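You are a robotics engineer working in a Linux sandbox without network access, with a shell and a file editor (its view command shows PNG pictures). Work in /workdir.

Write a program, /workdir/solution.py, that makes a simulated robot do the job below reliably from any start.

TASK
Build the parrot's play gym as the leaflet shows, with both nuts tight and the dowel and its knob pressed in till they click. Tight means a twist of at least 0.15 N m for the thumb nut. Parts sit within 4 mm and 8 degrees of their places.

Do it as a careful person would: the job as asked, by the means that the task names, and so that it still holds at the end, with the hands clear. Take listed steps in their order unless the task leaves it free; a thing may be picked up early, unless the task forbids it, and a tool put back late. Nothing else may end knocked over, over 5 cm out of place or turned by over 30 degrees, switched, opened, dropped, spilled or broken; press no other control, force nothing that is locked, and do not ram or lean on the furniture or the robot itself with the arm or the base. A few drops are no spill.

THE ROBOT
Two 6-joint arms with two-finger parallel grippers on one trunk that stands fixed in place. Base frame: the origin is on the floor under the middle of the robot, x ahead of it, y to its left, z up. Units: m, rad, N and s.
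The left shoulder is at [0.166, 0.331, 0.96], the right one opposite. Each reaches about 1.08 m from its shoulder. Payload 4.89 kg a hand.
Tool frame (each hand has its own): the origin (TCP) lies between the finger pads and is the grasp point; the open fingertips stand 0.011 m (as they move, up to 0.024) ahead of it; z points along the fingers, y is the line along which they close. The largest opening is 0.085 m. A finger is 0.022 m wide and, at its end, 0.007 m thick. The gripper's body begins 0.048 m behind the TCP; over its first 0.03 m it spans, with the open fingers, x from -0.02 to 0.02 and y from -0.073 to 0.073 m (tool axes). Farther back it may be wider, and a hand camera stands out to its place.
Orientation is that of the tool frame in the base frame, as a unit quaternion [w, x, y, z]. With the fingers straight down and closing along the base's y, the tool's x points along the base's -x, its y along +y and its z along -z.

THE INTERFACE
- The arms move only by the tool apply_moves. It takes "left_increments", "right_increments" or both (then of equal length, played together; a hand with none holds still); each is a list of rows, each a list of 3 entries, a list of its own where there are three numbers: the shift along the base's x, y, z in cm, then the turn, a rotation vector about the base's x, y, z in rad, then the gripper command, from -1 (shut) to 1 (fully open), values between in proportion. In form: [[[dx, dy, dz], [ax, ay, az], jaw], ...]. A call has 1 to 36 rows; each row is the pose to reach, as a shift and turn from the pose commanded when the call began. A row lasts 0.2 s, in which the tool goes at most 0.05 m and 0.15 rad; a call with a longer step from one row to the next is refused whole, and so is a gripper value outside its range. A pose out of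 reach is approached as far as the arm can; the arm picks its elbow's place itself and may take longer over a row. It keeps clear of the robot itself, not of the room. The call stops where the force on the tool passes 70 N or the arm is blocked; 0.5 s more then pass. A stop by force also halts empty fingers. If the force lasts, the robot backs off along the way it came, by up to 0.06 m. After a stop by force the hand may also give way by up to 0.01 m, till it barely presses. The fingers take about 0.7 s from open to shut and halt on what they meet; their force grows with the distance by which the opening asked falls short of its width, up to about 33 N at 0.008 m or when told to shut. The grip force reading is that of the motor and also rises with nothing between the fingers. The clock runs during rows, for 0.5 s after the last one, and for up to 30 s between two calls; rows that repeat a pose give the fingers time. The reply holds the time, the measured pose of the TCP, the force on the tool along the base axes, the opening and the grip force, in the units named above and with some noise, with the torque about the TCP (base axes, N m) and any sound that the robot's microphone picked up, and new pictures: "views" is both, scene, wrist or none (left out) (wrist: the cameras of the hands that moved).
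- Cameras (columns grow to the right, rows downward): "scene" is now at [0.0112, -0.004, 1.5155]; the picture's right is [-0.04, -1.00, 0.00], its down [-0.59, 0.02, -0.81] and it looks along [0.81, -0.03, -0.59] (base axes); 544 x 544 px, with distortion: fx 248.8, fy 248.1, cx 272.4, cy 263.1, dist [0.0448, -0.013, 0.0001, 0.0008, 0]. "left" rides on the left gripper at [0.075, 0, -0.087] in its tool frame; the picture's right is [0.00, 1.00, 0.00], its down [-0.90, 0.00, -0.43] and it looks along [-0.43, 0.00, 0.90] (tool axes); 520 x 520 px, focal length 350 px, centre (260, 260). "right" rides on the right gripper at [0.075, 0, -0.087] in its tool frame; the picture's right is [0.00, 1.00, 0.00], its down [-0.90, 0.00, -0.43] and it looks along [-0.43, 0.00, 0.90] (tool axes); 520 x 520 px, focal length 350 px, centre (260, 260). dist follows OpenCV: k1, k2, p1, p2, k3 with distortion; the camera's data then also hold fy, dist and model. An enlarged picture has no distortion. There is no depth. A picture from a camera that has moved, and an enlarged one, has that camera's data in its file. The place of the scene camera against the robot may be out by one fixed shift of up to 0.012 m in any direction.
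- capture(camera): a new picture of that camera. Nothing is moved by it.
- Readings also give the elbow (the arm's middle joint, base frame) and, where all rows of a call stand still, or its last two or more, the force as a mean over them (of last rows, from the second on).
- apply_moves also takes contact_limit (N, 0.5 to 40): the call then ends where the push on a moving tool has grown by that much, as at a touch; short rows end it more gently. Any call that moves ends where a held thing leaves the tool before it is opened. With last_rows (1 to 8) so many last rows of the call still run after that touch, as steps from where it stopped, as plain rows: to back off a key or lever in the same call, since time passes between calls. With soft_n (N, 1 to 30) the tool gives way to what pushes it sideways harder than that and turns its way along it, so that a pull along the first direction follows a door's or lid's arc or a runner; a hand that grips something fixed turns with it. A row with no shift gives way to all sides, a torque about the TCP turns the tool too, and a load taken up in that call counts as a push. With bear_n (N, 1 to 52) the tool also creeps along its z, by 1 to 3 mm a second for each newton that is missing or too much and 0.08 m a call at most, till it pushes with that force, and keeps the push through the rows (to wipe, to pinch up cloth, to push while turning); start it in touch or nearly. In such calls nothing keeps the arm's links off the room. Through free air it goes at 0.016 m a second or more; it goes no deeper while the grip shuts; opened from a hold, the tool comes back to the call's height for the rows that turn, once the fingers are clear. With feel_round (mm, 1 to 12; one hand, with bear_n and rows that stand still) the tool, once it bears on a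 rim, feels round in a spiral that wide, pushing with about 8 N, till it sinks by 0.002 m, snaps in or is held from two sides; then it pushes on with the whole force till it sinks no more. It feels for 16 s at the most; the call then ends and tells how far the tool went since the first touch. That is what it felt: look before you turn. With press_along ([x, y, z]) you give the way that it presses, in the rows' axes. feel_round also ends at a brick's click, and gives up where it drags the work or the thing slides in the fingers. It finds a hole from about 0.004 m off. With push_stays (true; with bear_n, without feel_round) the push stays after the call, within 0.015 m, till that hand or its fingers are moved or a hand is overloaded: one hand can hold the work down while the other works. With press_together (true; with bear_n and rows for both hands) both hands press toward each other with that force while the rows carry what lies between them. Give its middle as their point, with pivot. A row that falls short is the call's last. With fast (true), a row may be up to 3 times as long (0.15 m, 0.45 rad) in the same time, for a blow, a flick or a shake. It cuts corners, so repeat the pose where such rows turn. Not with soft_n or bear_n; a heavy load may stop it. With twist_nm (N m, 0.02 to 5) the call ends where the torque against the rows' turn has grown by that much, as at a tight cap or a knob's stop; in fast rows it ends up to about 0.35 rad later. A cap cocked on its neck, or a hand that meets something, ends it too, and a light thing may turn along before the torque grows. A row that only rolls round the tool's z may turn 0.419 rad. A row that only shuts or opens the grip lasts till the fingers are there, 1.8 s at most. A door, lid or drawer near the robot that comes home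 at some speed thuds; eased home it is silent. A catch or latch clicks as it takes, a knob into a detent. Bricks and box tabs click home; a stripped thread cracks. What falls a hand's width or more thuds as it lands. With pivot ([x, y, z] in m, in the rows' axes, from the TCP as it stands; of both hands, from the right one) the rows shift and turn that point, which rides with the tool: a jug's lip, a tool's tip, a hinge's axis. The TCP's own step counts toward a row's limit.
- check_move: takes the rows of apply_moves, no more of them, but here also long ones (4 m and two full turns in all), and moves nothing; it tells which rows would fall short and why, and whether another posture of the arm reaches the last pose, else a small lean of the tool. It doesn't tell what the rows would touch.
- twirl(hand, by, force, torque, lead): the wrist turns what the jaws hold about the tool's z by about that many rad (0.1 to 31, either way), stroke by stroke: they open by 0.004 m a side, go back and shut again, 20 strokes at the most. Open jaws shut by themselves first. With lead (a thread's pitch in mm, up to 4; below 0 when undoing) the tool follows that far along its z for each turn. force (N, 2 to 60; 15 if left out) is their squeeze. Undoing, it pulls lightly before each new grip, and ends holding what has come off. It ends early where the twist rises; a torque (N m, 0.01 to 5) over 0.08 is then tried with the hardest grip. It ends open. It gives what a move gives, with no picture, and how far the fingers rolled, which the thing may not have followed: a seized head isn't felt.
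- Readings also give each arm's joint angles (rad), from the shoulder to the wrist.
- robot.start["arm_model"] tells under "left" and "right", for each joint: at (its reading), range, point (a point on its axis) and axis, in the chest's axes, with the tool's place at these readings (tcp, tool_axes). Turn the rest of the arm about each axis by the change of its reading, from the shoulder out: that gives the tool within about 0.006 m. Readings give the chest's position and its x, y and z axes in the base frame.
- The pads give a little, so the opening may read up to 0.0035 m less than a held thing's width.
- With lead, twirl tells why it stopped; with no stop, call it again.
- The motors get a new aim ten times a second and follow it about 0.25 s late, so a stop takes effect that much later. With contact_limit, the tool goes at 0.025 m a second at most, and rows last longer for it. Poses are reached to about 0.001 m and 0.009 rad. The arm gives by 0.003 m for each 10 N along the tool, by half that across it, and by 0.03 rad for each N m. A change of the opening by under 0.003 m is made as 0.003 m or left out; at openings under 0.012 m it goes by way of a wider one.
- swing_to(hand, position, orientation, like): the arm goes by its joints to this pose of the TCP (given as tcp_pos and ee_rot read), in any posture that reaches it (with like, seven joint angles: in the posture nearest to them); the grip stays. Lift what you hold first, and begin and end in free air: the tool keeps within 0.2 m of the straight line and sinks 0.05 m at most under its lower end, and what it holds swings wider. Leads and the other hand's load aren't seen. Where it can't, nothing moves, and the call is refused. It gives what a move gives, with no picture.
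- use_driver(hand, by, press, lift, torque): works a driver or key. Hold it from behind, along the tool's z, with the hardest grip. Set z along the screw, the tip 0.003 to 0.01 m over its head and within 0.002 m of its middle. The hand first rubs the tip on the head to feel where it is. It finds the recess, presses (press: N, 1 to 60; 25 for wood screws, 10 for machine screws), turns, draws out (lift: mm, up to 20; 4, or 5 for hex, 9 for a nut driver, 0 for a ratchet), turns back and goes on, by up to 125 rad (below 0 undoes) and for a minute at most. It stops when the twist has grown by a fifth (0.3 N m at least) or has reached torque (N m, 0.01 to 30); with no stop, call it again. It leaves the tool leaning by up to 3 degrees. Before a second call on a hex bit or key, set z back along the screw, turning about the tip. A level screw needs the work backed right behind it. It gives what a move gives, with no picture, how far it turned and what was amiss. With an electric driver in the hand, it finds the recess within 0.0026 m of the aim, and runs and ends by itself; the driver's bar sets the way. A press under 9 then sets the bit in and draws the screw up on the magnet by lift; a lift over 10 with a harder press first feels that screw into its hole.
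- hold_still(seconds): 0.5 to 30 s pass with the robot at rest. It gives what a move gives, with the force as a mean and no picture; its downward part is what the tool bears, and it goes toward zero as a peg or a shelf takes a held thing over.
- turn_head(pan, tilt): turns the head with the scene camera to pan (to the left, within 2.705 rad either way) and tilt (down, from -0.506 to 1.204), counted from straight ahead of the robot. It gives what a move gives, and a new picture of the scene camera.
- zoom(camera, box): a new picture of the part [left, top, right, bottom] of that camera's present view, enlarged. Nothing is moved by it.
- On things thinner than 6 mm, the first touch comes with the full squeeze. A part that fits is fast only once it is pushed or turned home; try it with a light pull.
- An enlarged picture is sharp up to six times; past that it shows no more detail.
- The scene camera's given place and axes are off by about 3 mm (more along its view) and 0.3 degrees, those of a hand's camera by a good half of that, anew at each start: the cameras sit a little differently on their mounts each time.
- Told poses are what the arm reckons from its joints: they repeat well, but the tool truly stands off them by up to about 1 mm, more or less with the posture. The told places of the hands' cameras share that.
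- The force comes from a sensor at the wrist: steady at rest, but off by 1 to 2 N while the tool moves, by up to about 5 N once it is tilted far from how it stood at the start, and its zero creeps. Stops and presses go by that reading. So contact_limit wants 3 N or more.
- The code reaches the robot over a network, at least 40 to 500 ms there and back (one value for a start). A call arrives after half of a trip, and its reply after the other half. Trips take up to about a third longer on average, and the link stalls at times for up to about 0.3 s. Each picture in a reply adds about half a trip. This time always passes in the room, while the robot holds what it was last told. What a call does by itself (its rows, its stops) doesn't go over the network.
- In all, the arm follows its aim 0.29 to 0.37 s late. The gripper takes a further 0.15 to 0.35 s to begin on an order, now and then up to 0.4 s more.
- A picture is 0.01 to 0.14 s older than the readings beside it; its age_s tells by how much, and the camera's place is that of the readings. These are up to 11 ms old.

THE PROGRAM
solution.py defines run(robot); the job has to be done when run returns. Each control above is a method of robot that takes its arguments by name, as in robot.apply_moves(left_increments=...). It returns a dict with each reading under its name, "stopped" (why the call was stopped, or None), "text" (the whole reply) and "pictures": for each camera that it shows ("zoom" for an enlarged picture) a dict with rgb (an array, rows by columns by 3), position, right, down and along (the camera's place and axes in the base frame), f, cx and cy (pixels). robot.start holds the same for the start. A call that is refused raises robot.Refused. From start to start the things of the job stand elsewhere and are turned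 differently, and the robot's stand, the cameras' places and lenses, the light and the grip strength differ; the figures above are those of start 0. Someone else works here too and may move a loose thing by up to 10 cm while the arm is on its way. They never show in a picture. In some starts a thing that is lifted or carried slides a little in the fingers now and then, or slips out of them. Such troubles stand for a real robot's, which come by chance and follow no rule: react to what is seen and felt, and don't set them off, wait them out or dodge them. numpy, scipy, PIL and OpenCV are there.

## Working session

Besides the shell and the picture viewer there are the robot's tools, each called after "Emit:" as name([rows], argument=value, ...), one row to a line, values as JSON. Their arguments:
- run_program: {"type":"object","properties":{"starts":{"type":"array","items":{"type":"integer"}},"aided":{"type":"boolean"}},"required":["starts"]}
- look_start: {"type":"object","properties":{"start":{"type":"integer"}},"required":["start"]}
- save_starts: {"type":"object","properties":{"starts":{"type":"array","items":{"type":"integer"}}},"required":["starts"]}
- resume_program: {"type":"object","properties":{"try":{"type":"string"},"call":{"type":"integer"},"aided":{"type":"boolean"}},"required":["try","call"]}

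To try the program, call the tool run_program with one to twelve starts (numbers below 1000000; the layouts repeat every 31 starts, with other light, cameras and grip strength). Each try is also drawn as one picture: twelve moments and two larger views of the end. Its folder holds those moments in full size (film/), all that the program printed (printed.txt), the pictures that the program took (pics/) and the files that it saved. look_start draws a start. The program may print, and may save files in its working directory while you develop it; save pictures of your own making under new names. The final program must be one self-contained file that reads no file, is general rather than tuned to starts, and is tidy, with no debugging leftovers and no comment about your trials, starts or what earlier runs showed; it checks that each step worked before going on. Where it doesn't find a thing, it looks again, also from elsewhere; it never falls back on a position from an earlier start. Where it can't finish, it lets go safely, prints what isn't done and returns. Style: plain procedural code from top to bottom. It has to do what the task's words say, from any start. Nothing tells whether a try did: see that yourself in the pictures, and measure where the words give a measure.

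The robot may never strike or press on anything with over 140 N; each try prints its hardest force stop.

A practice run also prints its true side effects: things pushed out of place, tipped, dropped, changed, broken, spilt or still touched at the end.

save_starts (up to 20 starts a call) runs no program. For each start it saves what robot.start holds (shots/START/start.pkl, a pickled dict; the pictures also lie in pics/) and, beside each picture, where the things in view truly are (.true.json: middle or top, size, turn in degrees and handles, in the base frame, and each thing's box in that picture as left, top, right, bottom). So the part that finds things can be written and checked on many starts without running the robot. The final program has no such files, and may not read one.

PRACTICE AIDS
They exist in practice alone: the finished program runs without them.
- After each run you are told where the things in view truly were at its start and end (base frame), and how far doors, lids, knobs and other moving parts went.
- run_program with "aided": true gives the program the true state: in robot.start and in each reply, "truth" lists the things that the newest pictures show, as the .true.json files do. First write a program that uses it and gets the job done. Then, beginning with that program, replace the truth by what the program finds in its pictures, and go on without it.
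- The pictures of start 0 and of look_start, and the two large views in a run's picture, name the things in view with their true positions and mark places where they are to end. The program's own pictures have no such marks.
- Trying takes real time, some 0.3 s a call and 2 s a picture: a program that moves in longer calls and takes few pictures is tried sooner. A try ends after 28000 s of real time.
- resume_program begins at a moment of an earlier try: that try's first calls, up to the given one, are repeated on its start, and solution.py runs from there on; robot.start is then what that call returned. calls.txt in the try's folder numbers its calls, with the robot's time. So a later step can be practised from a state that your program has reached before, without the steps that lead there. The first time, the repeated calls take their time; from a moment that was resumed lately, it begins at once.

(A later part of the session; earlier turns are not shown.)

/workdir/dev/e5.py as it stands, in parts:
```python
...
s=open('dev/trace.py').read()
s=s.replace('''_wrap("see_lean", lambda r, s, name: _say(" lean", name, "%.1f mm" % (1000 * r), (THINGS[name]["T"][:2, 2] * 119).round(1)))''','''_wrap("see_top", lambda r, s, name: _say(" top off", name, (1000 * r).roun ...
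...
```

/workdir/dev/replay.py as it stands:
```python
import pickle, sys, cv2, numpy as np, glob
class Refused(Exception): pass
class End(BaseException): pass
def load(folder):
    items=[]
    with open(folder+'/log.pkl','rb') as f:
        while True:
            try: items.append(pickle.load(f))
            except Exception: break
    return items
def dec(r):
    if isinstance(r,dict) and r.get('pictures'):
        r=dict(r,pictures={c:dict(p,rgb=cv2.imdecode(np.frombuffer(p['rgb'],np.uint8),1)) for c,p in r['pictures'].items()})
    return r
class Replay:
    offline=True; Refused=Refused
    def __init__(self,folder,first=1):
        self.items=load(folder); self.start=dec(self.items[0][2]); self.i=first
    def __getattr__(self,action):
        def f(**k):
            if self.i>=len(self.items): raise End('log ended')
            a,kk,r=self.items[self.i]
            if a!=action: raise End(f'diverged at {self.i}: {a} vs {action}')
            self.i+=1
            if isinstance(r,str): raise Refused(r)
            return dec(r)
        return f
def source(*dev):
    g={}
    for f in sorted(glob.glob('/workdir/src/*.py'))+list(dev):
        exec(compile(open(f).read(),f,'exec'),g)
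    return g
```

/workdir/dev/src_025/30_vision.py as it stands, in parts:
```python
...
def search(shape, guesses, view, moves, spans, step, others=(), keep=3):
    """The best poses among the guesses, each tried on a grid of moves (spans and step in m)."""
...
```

View /workdir/runs/025_start33/film.png

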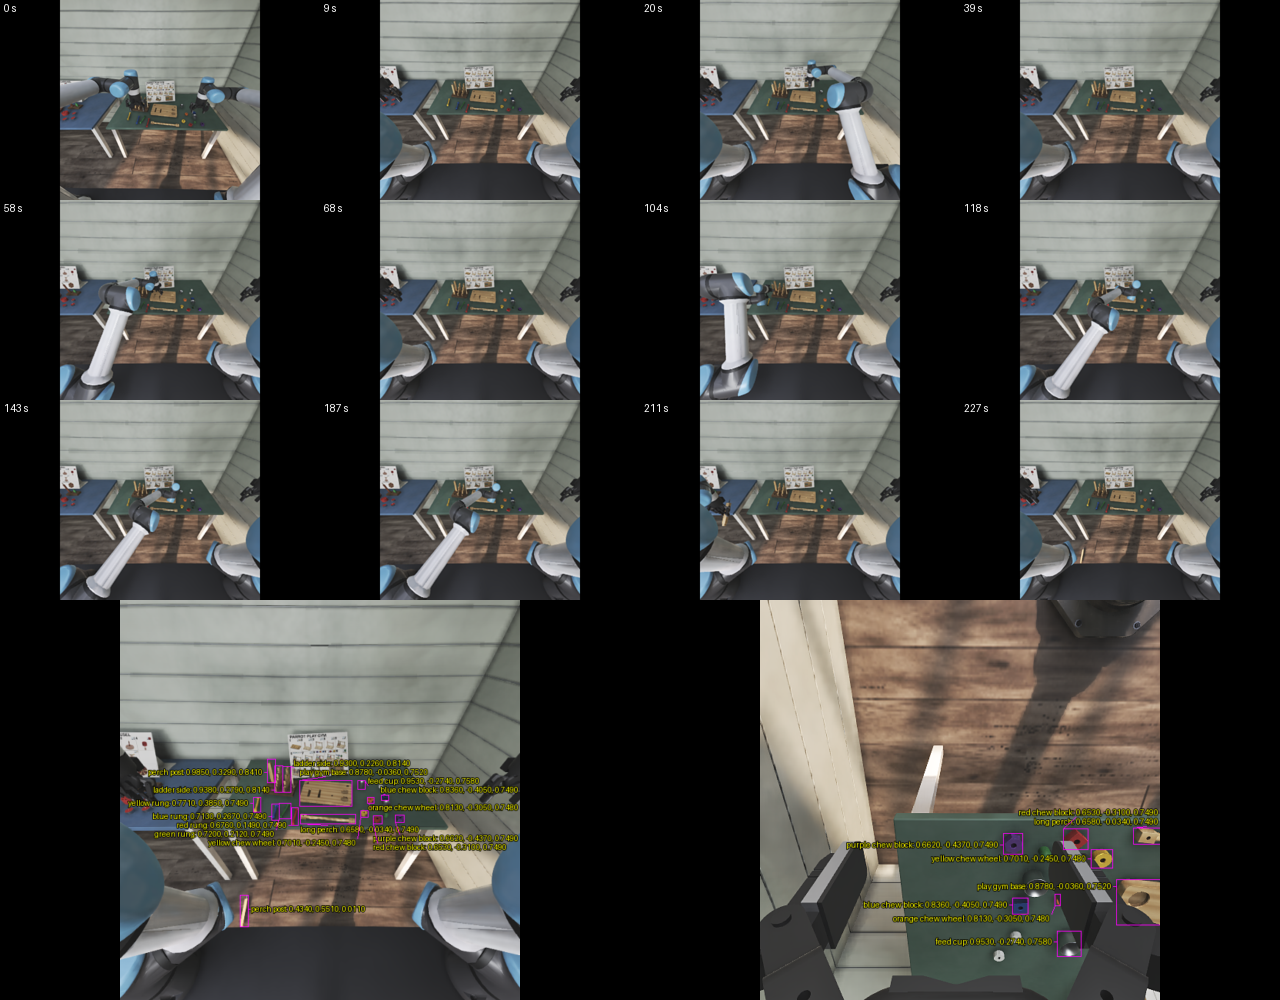

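```bash
cd /workdir && cat src/00_head.py src/25_kit.py && cat dev/pic.py
```

```text
"""Builds the parrot's play gym as its leaflet shows.

Every part has a shape model that is fitted to the edges in the pictures: to find it, to see how it
sits in the fingers, and to check it once it is built in. Grips and routes are chosen by reach and
by clearance from everything that has been seen.
"""
import functools
import itertools

import cv2
import numpy as np
from scipy.spatial import ConvexHull
from scipy.spatial.transform import Rotation

MM = 0.001
FULL_OPENING = 0.085
FINGER_GAP = 0.009                   # how much wider than a part the fingers open for it
LEAST_ROOM, AMPLE_ROOM = 0.0012, 0.007
HOVER = 0.008                        # how far a part hovers over its first touch while it is lined up
LIFT_OFF = 0.02
SLIDE = 0.02                         # how far a part may have slid down in the fingers unnoticed
AWKWARD = 6.0                        # the cost of a grip from which laying the part down first may pay
NUT_TWIST = 0.25                     # N m, well over the 0.15 that counts as tight
HANDS = ("left", "right")
CAMERAS = HANDS + ("scene",)
BOARDS = ("base", "rack")
MAX_STRETCH = 0.806                  # shoulder to wrist; the arm is straight at 0.817
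LINK_RADIUS = 0.055
EASY_REACH, LONG_REACH = 0.92, 0.965   # from a shoulder to the farther post
TABLE_GUESS = 0.74                   # the table's height until the hands' cameras have measured it
FOUND = 0.45                         # the likeness from which a thing counts as seen
SURE = 0.65                          # the likeness from which one picture is enough
X, Y, Z = np.eye(3)
MOVES = np.eye(6)                    # shifts along x, y, z, then turns about them
FLAT_MOVES = MOVES[[0, 1, 5]]

JOB = {}                             # the robot, its newest readings and its calibration
THINGS = {}                          # what is known of each thing, by name


class Mishap(Exception):
    """A step went wrong in a way that looking and trying again may mend."""


def kind(turns, pinches=(), lying=(), area=600, tinted=0.7, flip=None):
    """What a kind of part has besides its shape.

    turns: how many turns about z leave it the same; flip: the height (mm) about which it can be turned over as well;
    pinches: (point, closing axis, width, extra cost); lying: the ways it can rest other than upright, each with the
    turn that repeats it; area: what it covers from above (mm2); tinted: the share of it that shows its colour."""
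    return dict(turns=np.array([spin(Z, 360 * k / turns) for k in range(turns)]), pinches=pinches,
                flips=[np.eye(4)] + ([] if flip is None else [pose(2 * flip * MM * Z) @ spin(X, 180)]),
                rests=[(np.eye(4), 0 if turns == ROUND else 360 / turns), *lying], area=area, tinted=tinted)


def bar_pinches(places, rolls, z, width):
    return [((0, y, z), np.array([np.cos(roll), 0, s * np.sin(roll)]), width, abs(y) / 80 + roll)
            for y in places for roll in np.radians(rolls) for s in ((1, -1) if roll else (1,))]


def pinches_at(heights, closing, width):
    """Pinches across a small part: the first is the best, the others are for when it has fallen awkwardly."""
    return [((0, 0, z), closing, width, 1.5 * (z != heights[0])) for z in heights]


ROUND = 24
ON_SIDE, ON_EDGE, UPSIDE_DOWN = (spin(Y, 90), 360), (spin(Y, 90), 180), (spin(X, 180), 0)
KINDS = {
    "base": kind(1, area=64000),
    "rack": kind(1, area=30000),
    "post": kind(4, [((0, 0, z), Y, 22, z / 300) for z in (60, 80, 100, 120, 138)], [ON_SIDE], 3000),
    "perch": kind(2, bar_pinches((0, -60, 60), (0, 7, 13, 22, 32, 73), 9, 18), [ON_EDGE], 5500, flip=9),
    "nut": kind(ROUND, pinches_at((10, 5, 15), Y, 28), [UPSIDE_DOWN, ON_SIDE], tinted=0.4),
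    "side": kind(1, [((x, 0, z), s * Y, 12, abs(x) / 100) for s in (1, -1)
                     for x, z in ((48, 95), (16, 70), (0, 45), (-16, 43), (32, 80))]
                 + [((48, y, 107), s * X, 32, 3) for s in (1, -1) for y in (3, -3)],
                 [(spin(X, 90), 360), (spin(X, -90), 360)], 1500),
    "rung": kind(2, bar_pinches((0,), (0, 7, 13, 22), 0, 14), area=1800),
    "dowel": kind(ROUND, [((0, 0, z), Y, 10, z / 25) for z in (15, 22, 35, 55, 80, 105)], [(spin(Y, 93), 360)], 900),
    "block": kind(4, pinches_at((9, 15), Y, 31.8) + [((0, 0, 9), unit(X + Y), 43.6, 4)], [ON_EDGE], 1000, flip=9),
    "hexagon": kind(6, pinches_at((9, 15), X, 34.3) + [((0, 0, 9), Y, 39.6, 3)], [ON_EDGE], 1000, flip=9),
    "wheel": kind(ROUND, pinches_at((9, 15), Y, 38), [ON_EDGE], 1000, flip=8),
    "knob": kind(ROUND, pinches_at((9, 16), Y, 24), [ON_SIDE], 450),
    "cup": kind(ROUND, [((0, 0, 35), Y, 49.8, 0), ((0, 0, 6), Y, 43.8, 2)], [UPSIDE_DOWN, (spin(Y, 85), 360)], 1900, 0.25),
}
STOPS = {"nut": 5.5, "dowel": 8, "knob": 1.5}    # how far over its seat a part stops before it is turned or pressed


def leaflet_steps():
    """The parts in the leaflet's order.

    Each has a name, kind, colour, seat over the base's top (mm), the parts that it goes onto,
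    and how far (mm) it slides from the first touch to its seat."""
    posts, sides = ("left post", "right post"), ("left ladder side", "right ladder side")
    slot_x, slot_y = np.mean(LADDER_SLOTS, 0)
    stack = (("blue", "block", 6.5), ("orange", "wheel", 24.5), ("purple", "hexagon", 40.5), ("yellow", "wheel", 58.5),
             ("red", "block", 74.5), ("green", "knob", 105))
    return [
        *[(name, "post", "wood", (*hole, 0), (), 16) for name, hole in zip(posts[::-1], POST_HOLES[::-1])],
        ("perch", "perch", "wood", (POST_HOLES[0][0], 0, 150), posts, 26),
        *[(f"{side} nut", "nut", "white", (*hole, 168), (post,), 8) for side, hole, post in zip(HANDS, POST_HOLES, posts)],
        *[(name, "side", "wood", (*slot, 0), (), 12) for name, slot in zip(sides, LADDER_SLOTS)],
        *[(f"{colour} rung", "rung", colour, (slot_x + x, slot_y, z + 7), sides, 20)
          for colour, (x, z) in zip(("red", "yellow", "green", "blue"), NOTCHES)],
        ("dowel", "dowel", "wood", (*DOWEL_HOLE, 0), (), 15),
        *[(f"{colour} {piece}", piece, colour, (*DOWEL_HOLE, z), ("dowel",), 119 - z) for colour, piece, z in stack],
        *[(f"{row} cup", "cup", "steel", (*hole, -9), (), 9) for row, hole in zip(("back", "front"), CUP_HOLES)],
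    ]


ORDER = [step[0] for step in leaflet_steps()]


"""pic.py run cols size call... : montage of the pictures of these calls (numbers as in trace.txt), turned upright"""
import sys; sys.path.insert(0,'dev')
from replay import *
import re
run=glob.glob('runs/%s*'%sys.argv[1])[0] if not sys.argv[1].startswith('runs') else sys.argv[1]
cols,size=int(sys.argv[2]),int(sys.argv[3])
it=load(run); n0=int(re.match(r'\[(\d+)',open(run+'/trace.txt').read()).group(1))
first=next(i for i in (0,) ); n0=n0 if n0>60 or 'load' in open(run+'/trace.txt').read()[:0] else 0
if len(sys.argv)>4 and sys.argv[4].startswith('n0='): n0=int(sys.argv.pop(4)[3:])
ims=[]
for arg in sys.argv[4:]:
    n,*crop=arg.split(':'); a,k,r=it[int(n)-n0]
    c,p=list(dec(r)['pictures'].items())[0]; im=p['rgb'][...,::-1]
    if k.get('camera') in('left','right'): im=im[::-1,::-1]
    if crop:
        x,y,w=map(int,crop[0].split(',')); im=im[y:y+w,x:x+w]
    im=cv2.resize(im,(size,size),interpolation=cv2.INTER_AREA if size<im.shape[0] else cv2.INTER_CUBIC); cv2.putText(im,n,(3,14),0,0.5,(0,0,255),1); ims.append(im)
while len(ims)%cols: ims.append(ims[0]*0)
cv2.imwrite('dev/a.png',np.vstack([np.hstack(ims[i:i+cols]) for i in range(0,len(ims),cols)]))
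```

```bash
cd /workdir && python dev/pic.py runs/025_start33 2 600 41 43 55 57 && echo ok
```

```text
ok
```

View /workdir/dev/a.png

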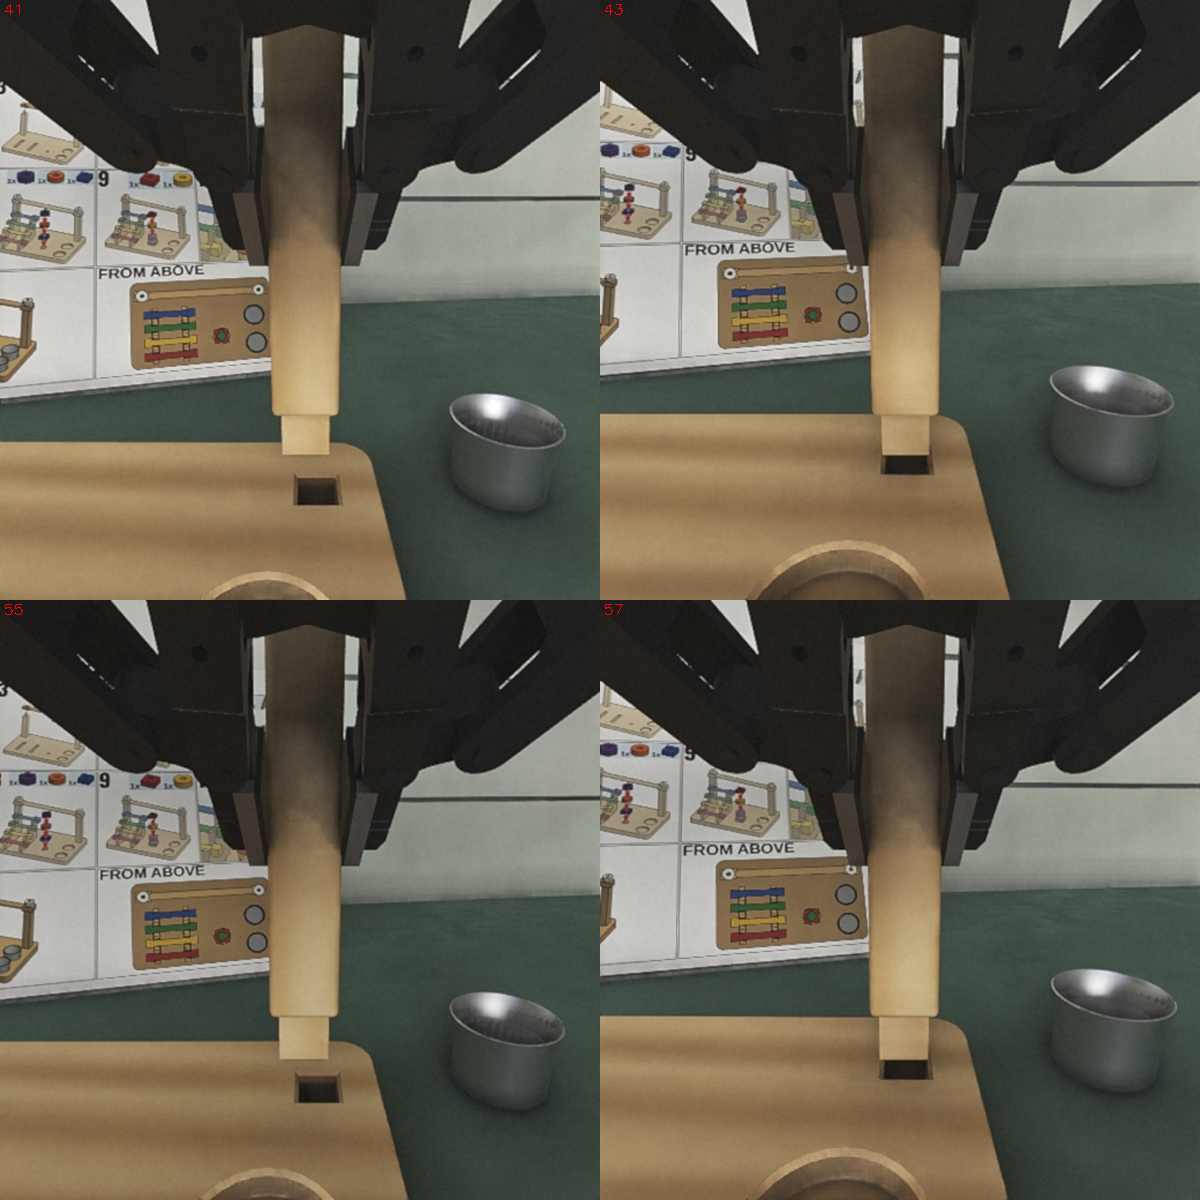

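```bash
cd /workdir && cat src/20_parts.py src/40_motion.py
```

```text
# ---------------------------------------------------------------- the kit and the hand (mm)
# A part's frame has z up as it is built in, x towards the back of the gym and y to its left.

POST_HOLES = [(68, 135), (68, -135)]
LADDER_SLOTS = [(-27, 108), (-27, 42)]
STRIP = 0.0535                       # the width (m) of the wood between the two slots
DOWEL_HOLE = (-40, -38)
CUP_HOLES = [(6, -118), (-62, -118)]
BASE_TOP = 25
NOTCHES = [(-48 + 32 * k, 27 + 26 * k) for k in range(4)]
RACK_PLACES = {"right post": (-35, 68), "left post": (40, 68), "left ladder side": (0, 12),
               "right ladder side": (0, -42), "dowel": (0, -84)}
RACK_TOP = 21


def base_shape():
    arc = np.radians(np.arange(0, 91, 15))
    rim = [(sx * (84 + 16 * np.cos(a)), sy * (144 + 16 * np.sin(a))) for sx in (1, -1) for sy in (1, -1) for a in arc]
    holes = ([oblong(x, y, 8.15, 8.15) for x, y in POST_HOLES] + [oblong(x, y, 40.25, 6.25) for x, y in LADDER_SLOTS]
             + [circle(*DOWEL_HOLE, 5.15)] + [circle(x, y, 22.5, 48) for x, y in CUP_HOLES])
    return make_shape([slab(rim, (0, BASE_TOP), [0, 1, 2])],
                      [row for hole in holes for row in mouth(hole, BASE_TOP, 1.4)], mesh=8)


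def side_shape():
    pieces = [box((-40, 40), (-6, 6), (-12, 0))]
    for x, z in NOTCHES:
        pieces.append(box((x - 16, x + 16), (-6, 6), (0, z)))
        for s in (1, -1):
            tooth = [(x + s * a, z + b) for a, b in ((16, 0), (7.4, 0), (7.4, 11), (9.4, 13), (16, 13))]
            pieces.append(slab(tooth, (-6, 6), [0, 2, 1]))
    return make_shape(pieces)


def bored(piece, height):
    ring = circle(0, 0, 5.5)
    return make_shape([piece], mouth(ring, height, 1.3) + mouth(ring, 0, 1.3, -1), spacing=2)


@functools.lru_cache(maxsize=None)
def shapes():
    ends = (1, -1)
    bolt_holes = [row for s in ends for z, up in ((18, 1), (0, -1))
                  for row in mouth(circle(0, 135 * s, 3.8, 16), z, 0.05, up)]
    return {
        "base": base_shape(),
        "rack": make_shape([box((-75, 75), (-100, 100), (0, RACK_TOP))], mesh=8),
        "post": make_shape([rounded((-11, 11), (-11, 11), (0, 150), 1.8), box((-8, 8), (-8, 8), (-16, 0)),
                            lathe([(2.9, 150), (2.9, 175), (1.9, 176)], 16)]),
        "perch": make_shape([rod_y(9, (-118, 118)) + [0, 0, 9]]
                            + [box((-12, 12), (118 * s, 152 * s), (0, 18)) for s in ends], bolt_holes),
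        "nut": make_shape([lathe([(8, 0), (8, 5)]), lathe([(14, 5), (14, 16.2), (13.2, 17)])],
                          mouth(circle(0, 0, 3.3, 16), 17, 1.3) + mouth(circle(0, 0, 3.3, 16), 0, 1.3, -1)),
        "side": side_shape(),
        "rung": make_shape([rod_y(7, (-40.5, 40.5))]
                           + [rounded((-9.5, 9.5), sorted((40.5 * s, 56.5 * s)), (-9.5, 9.5), 3) for s in ends],
                           spacing=1.7),
        "dowel": make_shape([lathe([(11, 1), (11, 6.5)]), lathe([(5, 6.5), (5, 117), (3, 119)], 24),
                             lathe([(3.5, -15), (5, -13.5), (5, 1)], 24)],
                            mouth(circle(0, 0, 3)[::-1], 119, 0) + mouth(circle(0, 0, 5)[::-1], 117, 0)),
        "block": bored(box((-15.9, 15.9), (-15.9, 15.9), (0, 18)), 18),
        "hexagon": bored(lathe([(19.8, 0), (19.8, 18)], 6)[:, [1, 0, 2]], 18),
        "wheel": bored(lathe([(18.2, 0), (19, 0.8), (19, 15.2), (18.2, 16)], 48), 16),
        "knob": make_shape([lathe([(12, 0), (12, 18), (9, 24), (4, 26)])], mouth(circle(0, 0, 5), 0, 1.3, -1), 2),
        "cup": make_shape([lathe([(21.4, 0), (21.9, 0.5), (21.9, 12)], 48), lathe([(21.9, 12), (25, 36)], 48)]),
    }


def reach_of_tips(opening):
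    """How far (m) the fingertips stand ahead of the TCP at this opening."""
    return np.sqrt(0.0575 ** 2 - (0.037 - (FULL_OPENING - opening) / 2) ** 2) - 0.033


@functools.lru_cache(maxsize=None)
def hand_shapes(opening_mm, with_camera=True):
    """The two pads, and the rest of the hand with its camera, in the tool frame."""
    y, z = opening_mm / 2, reach_of_tips(opening_mm * MM) / MM
    pads, body = [], []
    for s in (1, -1):
        pads.append(box((-11, 11), (s * y, s * (y + 7)), (z - 37.5, z)))
        body.append(box((-9, 9), (s * (y + 7), s * (y + 13.5)), (z - 40, z - 6)))
        elbow = (60 + 0.17 * opening_mm, -66 - 0.22 * opening_mm)
        lower = slab([(y + 1, z - 38), (y + 14, z - 38), (y + 30, z - 42), (y + 34, z - 50)], (-14, 14), [2, 0, 1])
        upper = slab([(min(y + 1, 7), -78), (y + 1, z - 50), (36, -92), elbow, (elbow[0] - 8, elbow[1] - 8),
                      (y + 34, z - 50)], (-19.5, 19.5), [2, 0, 1])
        body.append(np.vstack([lower, upper]) * [1, s, 1])
    camera = apply(spin([0, 1, 0], -25.5), box((-14, 14), (-16, 16), (-12, 12))) + [80, 0, -98]
    body += [slab([(-20, -47), (20, -47), (-41, -82), (41, -82), (-37, -101), (37, -101)], (-13, 13), [2, 0, 1]),
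             lathe([(38, -100), (38, -150)], 12), box((-55, -30), (-20, 20), (-118, -83)), camera,
             slab([(36, -114), (36, -126), (72, -111), (68, -100)], (-7, 7), [0, 2, 1])]
    return make_shape(pads, spacing=50, mesh=5), make_shape(body if with_camera else body[:-2], spacing=50, mesh=10)


# ---------------------------------------------------------------- the arms

def call(action, **arguments):
    reply = getattr(JOB["robot"], action)(**arguments)
    if "left_tcp_pos" in reply:
        JOB["reading"] = reply
    JOB["clicked"] |= any(sound in str(reply.get("heard")) for sound in ("click", "snap"))
    return reply


def other(hand):
    return HANDS[hand == "left"]


def reading(hand, what):
    return np.array(JOB["reading"][f"{hand}_{what}"], float)


def tool(hand):
    w, x, y, z = reading(hand, "ee_rot")
    return pose(reading(hand, "tcp_pos"), Rotation.from_quat([x, y, z, w]).as_rotvec())


def pointing(xyz, yaw=0.0, pitch=0.0):
    """A tool pose with the fingers down, tipped forward by pitch and swung left by yaw (degrees)."""
    return pose(xyz) @ spin(Z, yaw) @ spin(Y, 180 - pitch)


PARKED = {"left": pointing((0.42, 0.55, 1.12)), "right": pointing((0.42, -0.55, 1.12))}


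def wrist_frame(hand, place, fingers):
    """For tool places and finger directions: the wrist's middle, the arm's plane and its fifth axis."""
    side = 1 if hand == "left" else -1
    wrist = place - 0.242 * fingers
    dx, dy = wrist[..., 0] - 0.06, wrist[..., 1] - 0.42 * side
    angle = np.arctan2(dy, dx) + side * np.arcsin(np.minimum(0.134 / np.hypot(dx, dy), 1))
    across = np.stack([-np.sin(angle), np.cos(angle), 0 * angle], -1)
    return wrist, across, unit(np.cross(fingers, across))


def posture(hand, T):
    """How the arm stands at tool poses T: its stretch, its last joint and where its links lie."""
    side = 1 if hand == "left" else -1
    fingers, back = T[..., :3, 2], -T[..., :3, 0]
    wrist, across, fifth = wrist_frame(hand, T[..., :3, 3], fingers)
    shoulder, knuckle = np.array([0.06, 0.42 * side, 0.96]), wrist - 0.1 * fifth
    span = knuckle + 0.134 * side * across - shoulder
    stretch = np.linalg.norm(span, axis=-1)
    roll = np.arctan2((np.cross(fifth, back) * fingers).sum(-1), (fifth * back).sum(-1))
    on_span = (stretch ** 2 + 0.425 ** 2 - 0.392 ** 2) / (2 * stretch)
    elbow = (shoulder + unit(span) * on_span[..., None]
             + unit(np.cross(span, across)) * np.sqrt(np.maximum(0.425 ** 2 - on_span ** 2, 0))[..., None])
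    forearm = unit(shoulder + span - elbow)
    fit = ((stretch > 0.24) & (np.abs((fingers * across).sum(-1)) < 0.88) & (np.abs(roll) < 2.97)
           & ((forearm * fifth).sum(-1) > -0.75) & ((forearm * fingers).sum(-1) > -0.6))
    return dict(stretch=np.where(fit, stretch, 9.0), roll=roll,
                chain=[wrist + 0.09 * fingers, wrist, knuckle, shoulder + span, elbow])


def in_reach(hand, T):
    return posture(hand, T)["stretch"] < MAX_STRETCH


def rolled(hand, place, fingers, roll):
    """The tool pose with this place, finger direction and angle of the last joint."""
    fifth = wrist_frame(hand, place, fingers)[2]
    x = -(fifth * np.cos(roll) + np.cross(fingers, fifth) * np.sin(roll))
    return frame(x, np.cross(fingers, x), fingers, place)


def gap_between(A, B):
    """The distance between two poses, in rows."""
    return max(np.linalg.norm(A[:3, 3] - B[:3, 3]) / 0.04, np.linalg.norm(turn_between(A, B)) / 0.13)


def line(A, B, step=0.04):
    """Poses on the straight way from A to B, A left out."""
    shift, turn = B[:3, 3] - A[:3, 3], turn_between(A, B)
    count = int(max(np.linalg.norm(shift) / step, gap_between(A, B))) + 1
    return [shifted(turned(A, turn * k / count, A[:3, 3]), shift * k / count) for k in range(1, count + 1)]


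def sweep(hand, A, B):
    """Poses from A to B, A left out, with the last joint turning evenly and so within its range."""
    rolls = [posture(hand, T)["roll"] for T in (A, B)]
    count = int(max(gap_between(A, B), abs(rolls[1] - rolls[0]) / 0.13)) + 1
    while True:
        poses = [rolled(hand, A[:3, 3] * (1 - t) + B[:3, 3] * t, unit(A[:3, 2] * (1 - t) + B[:3, 2] * t),
                        rolls[0] * (1 - t) + rolls[1] * t) for t in np.arange(1, count + 1) / count]
        worst = max(map(gap_between, [A] + poses, poses))
        if worst < 1.1 or count > 150:
            return poses
        count = int(count * worst) + 1


def held_by(hand):
    return next((name for name, thing in THINGS.items() if thing["hand"] == hand), None)


def check_hold(hand, stopped=None):
    """Bring the held thing's pose up to date; if it has left the fingers, say so."""
    name = held_by(hand)
    if name is None:
        return
    thing = THINGS[name]
    thing["T"] = tool(hand) @ thing["in_hand"]
    if reading(hand, "opening") < 0.45 * thing["width"] or "left the tool" in (stopped or ""):
        thing.update(hand=None, last=thing["T"], T=None, on=None)
        JOB["jaw"][hand] = 0.0
        raise Mishap(f"the {name} has slipped out of the fingers")


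def play(hand, poses, **options):
    """Run through tool poses; returns why the arm stopped early, or None."""
    jaw = float(np.clip(2 * JOB["jaw"][hand] / FULL_OPENING - 1, -1, 1))
    if gap_between(JOB["aim"][hand], poses[0]) > 1.1:
        poses = line(JOB["aim"][hand], poses[0]) + poses[1:]
    for first in range(0, len(poses), 35):
        aim, part = JOB["aim"][hand], poses[first:first + 35]
        rows = [[(100 * (T[:3, 3] - aim[:3, 3])).tolist(), turn_between(aim, T).tolist(), jaw] for T in part]
        reply = call("apply_moves", **{hand + "_increments": rows}, **options)
        JOB["aim"][hand] = tool(hand) if reply["stopped"] else part[-1]
        check_hold(hand, reply["stopped"])
        if reply["stopped"]:
            return reply["stopped"]
    return None


def glide(hand, poses):
    """Run through poses in free air and come to rest at the last."""
    JOB["aim"][hand] = tool(hand)
    stopped = play(hand, poses + poses[-1:])
    if stopped:
        raise Mishap(f"the {hand} arm was stopped: {stopped}")
    JOB["free force"][hand] = reading(hand, "wrist_force")[2]


def go_straight(hand, T, step=0.02):
    glide(hand, line(tool(hand), T, step))


def set_jaw(hand, opening):
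    JOB["jaw"][hand] = opening
    play(hand, [JOB["aim"][hand]])


# ---------------------------------------------------------------- clearance and routes

def solids(skip=()):
    """All that stands about, as (shape, pose, margin)."""
    return [(thing["shape"], thing["T"], 0.0) for name, thing in THINGS.items()
            if thing["T"] is not None and thing["hand"] is None and name not in skip]


def settle(name, T):
    """Give a thing its new pose; what stands on it goes along."""
    change = T @ inverse(THINGS[name]["T"])
    for thing in THINGS.values():
        if thing["on"] == name and thing["T"] is not None:
            thing["T"] = change @ thing["T"]
    THINGS[name]["T"] = T


def near_depth(shape, T, points, limit):
    """How far the nearest of the points lies outside the shape, up to a limit."""
    points = (points - T[:3, 3]) @ T[:3, :3]
    points = points[((points > shape["low"] - limit) & (points < shape["high"] + limit)).all(1)]
    return min(limit, depth_outside(shape, points).min()) if len(points) else limit


def room(shape, T, others, limit):
    """The shape's clearance from the other solids, up to a limit."""
    skin, middle = apply(T, shape["skin"]), apply(T, shape["middle"])
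    low, high = skin.min(0) - limit, skin.max(0) + limit
    for solid, U, _ in others:
        if np.linalg.norm(apply(U, solid["middle"]) - middle) < shape["size"] + solid["size"] + limit:
            cloud = apply(U, solid["cloud"])
            if (cloud.max(0) > low).all() and (cloud.min(0) < high).all():
                limit = near_depth(solid, U, skin, limit)
                if limit > 0:
                    limit = near_depth(shape, T, apply(U, solid["skin"]), limit)
                if limit <= 0:
                    break
    return limit


def link_balls(hand, T):
    chain = posture(hand, T)["chain"]
    return np.vstack([np.linspace(a, b, 8 if b is chain[-1] else 3) for a, b in zip(chain, chain[1:])])


def hand_room(hand, T, opening, others, limit=0.02, load=None):
    """The clearance of the arm, the hand and its load (shape, pose in the hand) at the tool pose T."""
    balls = link_balls(hand, T)
    other_arm = np.vstack([link_balls(other(hand), PARKED[other(hand)]), PARKED[other(hand)][:3, 3]])
    limit = min(limit, balls[:, 2].min() - LINK_RADIUS - JOB["table"],
                balls[:, 1].min() - LINK_RADIUS - JOB["right end"],
                np.linalg.norm(balls[:, None] - other_arm, axis=2).min() - 3 * LINK_RADIUS)
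    for shape, U, _ in others:
        if np.linalg.norm(balls - apply(U, shape["middle"]), axis=1).min() < shape["size"] + LINK_RADIUS + limit:
            limit = min(limit, near_depth(shape, U, balls, limit + 2 * LINK_RADIUS) - LINK_RADIUS)
    pads, body = hand_shapes(in_mm(opening))
    for shape, U in [(pads, T), (body, T)] + ([(load[0], T @ load[1])] if load else []):
        if limit > 0:
            limit = room(shape, U, others, limit)
    return min(limit, apply(T, body["cloud"])[:, 2].min() - JOB["table"] + 2 * MM)


def drawn_in(hand, T):
    """The pose T, drawn towards the shoulder as far as its reach asks."""
    towards = unit([0.06 - T[0, 3], (0.42 if hand == "left" else -0.42) - T[1, 3], 0])
    for distance in np.arange(0, 0.3, 0.01):
        if posture(hand, shifted(T, towards * distance))["stretch"] < MAX_STRETCH - 0.01:
            return shifted(T, towards * distance)
    return T


def ways(hand, start, goal, loaded):
    """Lists of poses by which to go from start to goal; with a load, first those that keep it low over the table."""
    def raised(T, z):
        return drawn_in(hand, shifted(T, Z * max(0.0, z - T[2, 3])))

    def exposure(stops):
        return sum(gap_between(A, B) * (A[2, 3] + B[2, 3] - 2 * lowest + 0.06) for A, B in zip(stops, stops[1:]))

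    lowest = min(start[2, 3], goal[2, 3])
    vias = [[]] + [[raised(start, z), raised(goal, z)] for z in np.arange(lowest + 0.02, 1.22, 0.03)]
    behind = unit((start - goal)[:3, 3] * [1, 1, 0] - MM * X)
    for z, back, way in itertools.product(lowest + np.array([0.0, 0.025, 0.06, 0.1]), (0.05, 0.09, 0.14, 0.2),
                                          (behind, unit(behind - 1.1 * X), -X)):
        if loaded and z < goal[2, 3] - 0.02:
            foot = drawn_in(hand, shifted(goal, back * way + Z * (z - goal[2, 3])))
            vias += [[raised(start, z), foot], [raised(start, z), foot, raised(foot, goal[2, 3])]]
    luck = np.random.default_rng(0)
    for _ in range(80):
        a, b = [raised(shifted(T, luck.uniform([-0.12, -0.08, 0], [0.02, 0.08, 0])), T[2, 3] + luck.uniform(0, 0.25))
                for T in (start, goal)]
        middle = pointing((a[:3, 3] + b[:3, 3]) / 2 + luck.uniform([-0.2, -0.1, 0], [0, 0.1, 0.1]), 0, 20)
        vias.append([a, drawn_in(hand, middle), b] if luck.random() < 0.4 else [a, b])
    found = [[start, *via, goal] for via in vias]
    return sorted(found, key=exposure) if loaded else found


def route(hand, goal, berths=(0.016,)):
    """Poses that lead to the goal clear of all that is known, in short steps if the berth is narrow; or None."""
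    start, others, name = tool(hand), solids(), held_by(hand)
    load = (THINGS[name]["shape"], THINGS[name]["in_hand"]) if name else None
    opening = float(reading(hand, "opening"))

    def spare(T, limit):
        floor = [apply(T @ U, shape["cloud"])[:, 2].min() - JOB["table"]
                 for shape, U in [(hand_shapes(0)[0], np.eye(4))] + ([load] if load else [])]
        return min(hand_room(hand, T, opening, others, limit, load), *floor)

    ends = [(T[:3, 3], spare(T, 0.02) - 1.5 * MM) for T in (start, goal)]
    most = max(MAX_STRETCH + 0.005, posture(hand, start)["stretch"] + 0.002)

    def clear(poses, berth):
        if posture(hand, np.array(poses))["stretch"].max() > most:
            return False
        for k in np.argsort(np.arange(len(poses)) * 0.618 % 1):
            for T in line(poses[k - 1] if k else start, poses[k], max(berth, 0.008)):
                if spare(T, berth + MM) < min(berth, *[own + 0.1 * np.linalg.norm(T[:3, 3] - end) for end, own in ends]):
                    return False
        return True

    joins = [line] * bool(load) + [functools.partial(sweep, hand)]      # on a line, the load stays level
    for berth, stops, join in itertools.product(berths, ways(hand, start, goal, bool(load)), joins):
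        poses = [T for A, B in zip(stops, stops[1:]) if gap_between(A, B) > 1e-3 or B is goal for T in join(A, B)]
        if clear(poses, berth):
            return poses if berth > 0.01 else [T for A, B in zip([start] + poses, poses) for T in line(A, B, 0.015)]
    return None


def travel(hand, goal):
    if goal is not PARKED[hand]:
        park(other(hand))
    poses = route(hand, goal, (0.016, 0.008, 0.003))
    if poses is None:
        raise Mishap(f"the {hand} arm finds no clear way")
    glide(hand, poses)


def park(hand):
    if gap_between(tool(hand), PARKED[hand]) > 0.5:
        travel(hand, PARKED[hand])
```

```bash
cd /workdir && cat > dev/stat_in.py <<'E'
import re,glob,sys,collections
rows=[]
for f in sorted(glob.glob('runs/0*_start*/trace.txt')):
    run=int(f.split('/')[1][:3])
    if run<int(sys.argv[1]): continue
    L=open(f).read().split('\n'); name=None; ih=bs=''; plan=''
    for i,l in enumerate(L):
        m=re.search(r'\] plan (?:EARLY |SHIFT )?(.*?) (left|right) c(.*)',l)
        if m: name=m.group(1); plan=m.group(3); stage='STAGE' in l
        if ' in hand ' in l: ih=l[l.find('ERR'):] if 'ERR' in l else ''
        if 'ERR' in l and (' base ' in l or 'cameras' in l or 'drawn near' in l): bs=l[l.find('ERR'):]
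        if 'lower short' in l and name and not stage:
            seq=[re.search(r'short (-?[\d.]+)',l).group(1)]
            for l2 in L[i+1:i+9]:
                if ' bear ' in l2 and 'short' in l2: seq.append(('F' if 'feel' in l2 else 'b')+l2.split('short ')[1])
                if 'MISHAP' in l2: seq.append('X')
                if ' plan ' in l2 or 'in hand' in l2: break
            rows.append((name.split()[-1] if 'side' not in name else 'side',f.split('/')[1],seq,ih,bs,plan.split('->')[1][:24]))
by=collections.defaultdict(list)
for r in rows: by[r[0]].append(r)
for k,v in by.items():
    odd=[r for r in v if any(s[0] in 'FX' for s in r[2]) or (len(r[2])>1 and k in sys.argv[2:])]
    print(k,len(v),'with push',sum(len(r[2])>1 for r in v),'odd',len(odd))
    for r in odd: print('    ',*r[1:])
E
python dev/stat_in.py 17 post side
```

```text
post 53 with push 27 odd 27
     017_start1 ['13.3', 'b-1.6'] ERR(-0.5 -0.4 -1.4 t0)  ERR(-0.5 -0.3 0.1 t0)  t10 a1 undr s0.749  gri
     017_start2 ['14.4', 'b1.0'] ERR(1.4 -0.0 -1.3 t0)    t50 a-7 undr s0.803  gr
     017_start3 ['13.6', 'b-1.2'] ERR(-0.6 -0.3 -1.3 t0)  ERR(-2.5 -0.5 0.5 t0)  t30 a-4 undr s0.784  gr
     017_start4 ['14.0', 'b2.9', 'F-1.4'] ERR(1.7 0.2 -0.3 t0)    t40 a9 undr s0.773  gri
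     017_start5 ['13.7', 'b-0.6'] ERR(-0.1 -0.1 0.1 t0)  ERR(-2.2 -0.3 1.1 t0)  t40 a0 undr s0.788  gri
     017_start7 ['14.7', 'b-1.3'] ERR(-0.8 -1.2 -0.2 t0)  ERR(-4.1 -2.1 1.1 t0)  t40 a-3 undr s0.771  gr
     018_start2 ['13.9', 'b-0.8'] ERR(1.1 -0.7 -1.4 t0)    t50 a-7 undr s0.803  gr
     018_start4 ['13.5', 'b13.4', 'F-1.1'] ERR(2.2 0.2 -1.0 t1)    t40 a9 undr s0.773  gri
     018_start6 ['13.6', 'b13.4', 'F-0.8'] ERR(-0.5 -0.4 -0.4 t0)  ERR(-2.8 0.4 1.6 t0)  t40 a-1 undr s0.772  gr
     018_start6 ['12.6', 'b-1.2'] ERR(-0.0 0.2 -0.1 t0)  ERR(-0.7 0.4 1.6 t0)  t10 a-1 undr s0.763  gr
     020_start15 ['10.9', 'b10.6', 'F3.2'] ERR(6.5 -1.1 1.1 t5) ERR(-3.5 -0.7 1.0 t0)  t40 a0 undr s0.765  gri
     020_start4 ['14.8', 'b0.5'] ERR(0.6 0.4 0.3 t0) ERR(-0.3 0.2 0.7 t0)  t40 a9 undr s0.773  gri
     020_start9 ['13.9', 'b-0.7'] ERR(0.5 0.5 -0.5 t0) ERR(-0.3 0.7 0.3 t0)  t40 a1 undr s0.791  gri
     022_start15 ['13.9', 'b13.9', 'F-1.6'] ERR(0.8 -0.8 -1.4 t0) ERR(-1.6 -0.3 0.8 t0)  t40 a0 undr s0.765  gri
     022_start4 ['14.1', 'b1.4'] ERR(0.9 0.1 -0.5 t0) ERR(-0.4 0.3 0.8 t0)  t40 a9 undr s0.773  gri
     022_start9 ['13.3', 'b-1.2'] ERR(0.6 0.3 -0.7 t0) ERR(-0.3 0.3 0.2 t0)  t30 a7 undr s0.773  gri
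     024_start10 ['16.2', 'b16.3', 'F1.0'] ERR(-1.9 -1.3 2.2 t0) ERR(0.3 -2.0 1.1 t0)  t50 a-2 undr s0.656  gr
     024_start13 ['15.4', 'b8.6', 'F-1.3'] ERR(1.4 -0.0 0.0 t0) ERR(1.0 0.9 0.1 t0)  t60 a1 undr s0.733  gri
     024_start13 ['12.8', 'b-1.1'] ERR(1.1 -0.2 -0.6 t0) ERR(-0.7 1.1 0.1 t0)  t10 a1 undr s0.752  gri
     024_start3 ['2.2', 'b2.2', 'F1.1'] ERR(-1.3 -0.0 2.7 t0) ERR(-2.5 -0.3 0.7 t0)  t30 a-4 undr s0.784  gr
     025_start32 ['13.7', 'b-0.6'] ERR(1.1 0.2 -0.6 t0) ERR(0.2 0.4 0.6 t0)  t30 a1 undr s0.793  gri
     025_start33 ['15.8', 'b15.8', 'F13.1', 'X'] ERR(1.0 0.2 -0.8 t0) ERR(-0.9 1.1 0.6 t0)  t50 a-7 undr s0.804  gr
     025_start33 ['14.3', 'b14.4', 'F12.0', 'X'] ERR(-2.1 0.5 -1.8 t3) ERR(-0.9 1.1 0.6 t0)  t50 a-7 undr s0.804  gr
     025_start36 ['13.9', 'b13.7', 'F-1.2'] ERR(1.3 0.2 -1.6 t0) ERR(-0.6 0.0 -0.4 t0)  t40 a0 undr s0.787  gri
     025_start37 ['12.2', 'b-1.7'] ERR(-0.0 -1.2 -2.0 t0) ERR(-2.0 0.1 -0.0 t0)  t40 a-1 undr s0.772  gr
     025_start37 ['9.4', 'b-5.1'] ERR(0.0 -0.9 -5.2 t0) ERR(-2.0 0.2 -0.0 t0)  t10 a-1 undr s0.763  gr
     025_start39 ['13.3', 'b-1.2'] ERR(0.9 0.7 -1.9 t0) ERR(-0.3 0.0 0.3 t0)  t40 a2 undr s0.788  gri
perch 25 with push 1 odd 1
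     020_start4 ['24.6', 'b24.5', 'F24.7', 'X'] ERR(1.4 -5.0 -1.3 t1) ERR(0.7 0.6 0.7 t0)  t21 a-63 undr s0.776  g
nut 44 with push 5 odd 3
     017_start3 ['7.5', 'b7.5', 'F4.6']  ERR(1.9 -0.5 0.5 t0)  t50 a71 undr s0.754  gr
     022_start9 ['7.4', 'b6.9', 'X']  ERR(-0.4 1.4 0.2 t0)  t50 a37 undr s0.782  gr
     024_start10 ['8.3', 'b8.3', 'F8.6', 'X']  ERR(1.2 -3.1 1.1 t0)  t50 a58 undr s0.707  gr
side 36 with push 14 odd 14
     017_start7 ['8.1', 'b-1.1'] ERR(0.3 -1.1 0.9 t0)  ERR(-0.2 -1.4 1.1 t0)  t20 a-3 undr s0.652  gr
     018_start2 ['8.4', 'b-0.9'] ERR(0.8 0.2 -0.5 t0)  ERR(0.3 -0.1 -0.2 t0)  t20 a-8 undr s0.695  gr
     018_start6 ['8.2', 'b-1.1'] ERR(-0.0 0.5 1.3 t0)  ERR(-0.0 0.3 1.6 t0)  t20 a-1 undr s0.640  gr
     020_start4 ['8.8', 'b-1.1'] ERR(1.1 -0.3 -0.6 t0) ERR(0.0 -0.6 0.7 t0)  t10 a8 undr s0.659  gri
     022_start15 ['9.7', 'b-1.1'] ERR(1.1 -0.2 -0.4 t0) ERR(-0.6 -0.4 0.8 t0)  t10 a-0 undr s0.676  gr
     022_start4 ['8.5', 'b-0.8'] ERR(0.2 -0.3 0.0 t0) ERR(0.0 -0.3 0.8 t0)  t0 a0 undr s0.770  grip
     022_start9 ['8.4', 'b-1.3'] ERR(0.4 1.0 -0.0 t0) ERR(0.7 0.4 0.2 t0)  t20 a7 undr s0.735  gri
     024_start13 ['9.9', 'b9.4', 'F-1.0'] ERR(0.5 0.9 -0.8 t0) ERR(0.5 -0.0 0.1 t0)  t20 a1 undr s0.621  gri
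     025_start32 ['9.0', 'b-0.7'] ERR(1.0 0.5 -0.2 t0) ERR(0.2 0.4 0.6 t0)  t20 a0 undr s0.625  gri
     025_start36 ['9.5', 'b-0.2'] ERR(0.2 -0.4 -0.6 t0) ERR(-0.1 0.1 -0.4 t0)  t10 a0 undr s0.675  gri
     025_start36 ['11.0', 'b9.9', 'F0.4'] ERR(-0.1 -0.3 1.6 t3) ERR(-0.1 0.1 -0.4 t0)  t20 a0 undr s0.645  gri
     025_start37 ['11.8', 'b11.7', 'F1.9'] ERR(-0.6 -0.6 1.8 t4) ERR(-1.0 -0.4 -0.0 t0)  t20 a-1 undr s0.639  gr
     025_start38 ['8.3', 'b-0.8'] ERR(-1.5 -0.4 0.4 t1) ERR(-1.3 -0.2 0.5 t0)  t20 a-3 undr s0.652  gr
     025_start39 ['8.2', 'b-1.3'] ERR(0.2 0.6 -0.8 t0) ERR(-0.6 0.3 0.3 t0)  t10 a2 undr s0.692  gri
rung 67 with push 4 odd 1
     025_start32 ['12.7', 'b5.0', 'F-3.2'] ERR(0.3 0.6 0.5 t1) ERR(0.4 -0.1 0.6 t0)  t13 a0 undr s0.709  gri
dowel 17 with push 17 odd 2
     020_start4 ['18.6', 'b18.6', 'F8.5', 'b7.8', 'b7.8']  ERR(1.6 0.1 0.7 t0)  t30 a8 undr s0.649  gri
     020_start9 ['17.7', 'b17.7', 'F7.2', 'b6.3', 'b6.3']  ERR(0.3 0.6 0.3 t0)  t30 a1 undr s0.671  gri
block 28 with push 5 odd 1
     020_start9 ['0.2', 'X'] ERR(0.4 0.8 -0.2 t0) ERR(0.1 0.5 0.3 t0)  t10 a1 undr s0.757  gri
wheel 28 with push 3 odd 1
     024_start13 ['-1.6', 'X'] ERR(-0.6 0.8 -1.7 t179) ERR(-5.9 -0.7 0.1 t0)  t70 a46 undr s0.609  gr
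hexagon 14 with push 0 odd 0
knob 12 with push 0 odd 0
cup 28 with push 2 odd 0
```

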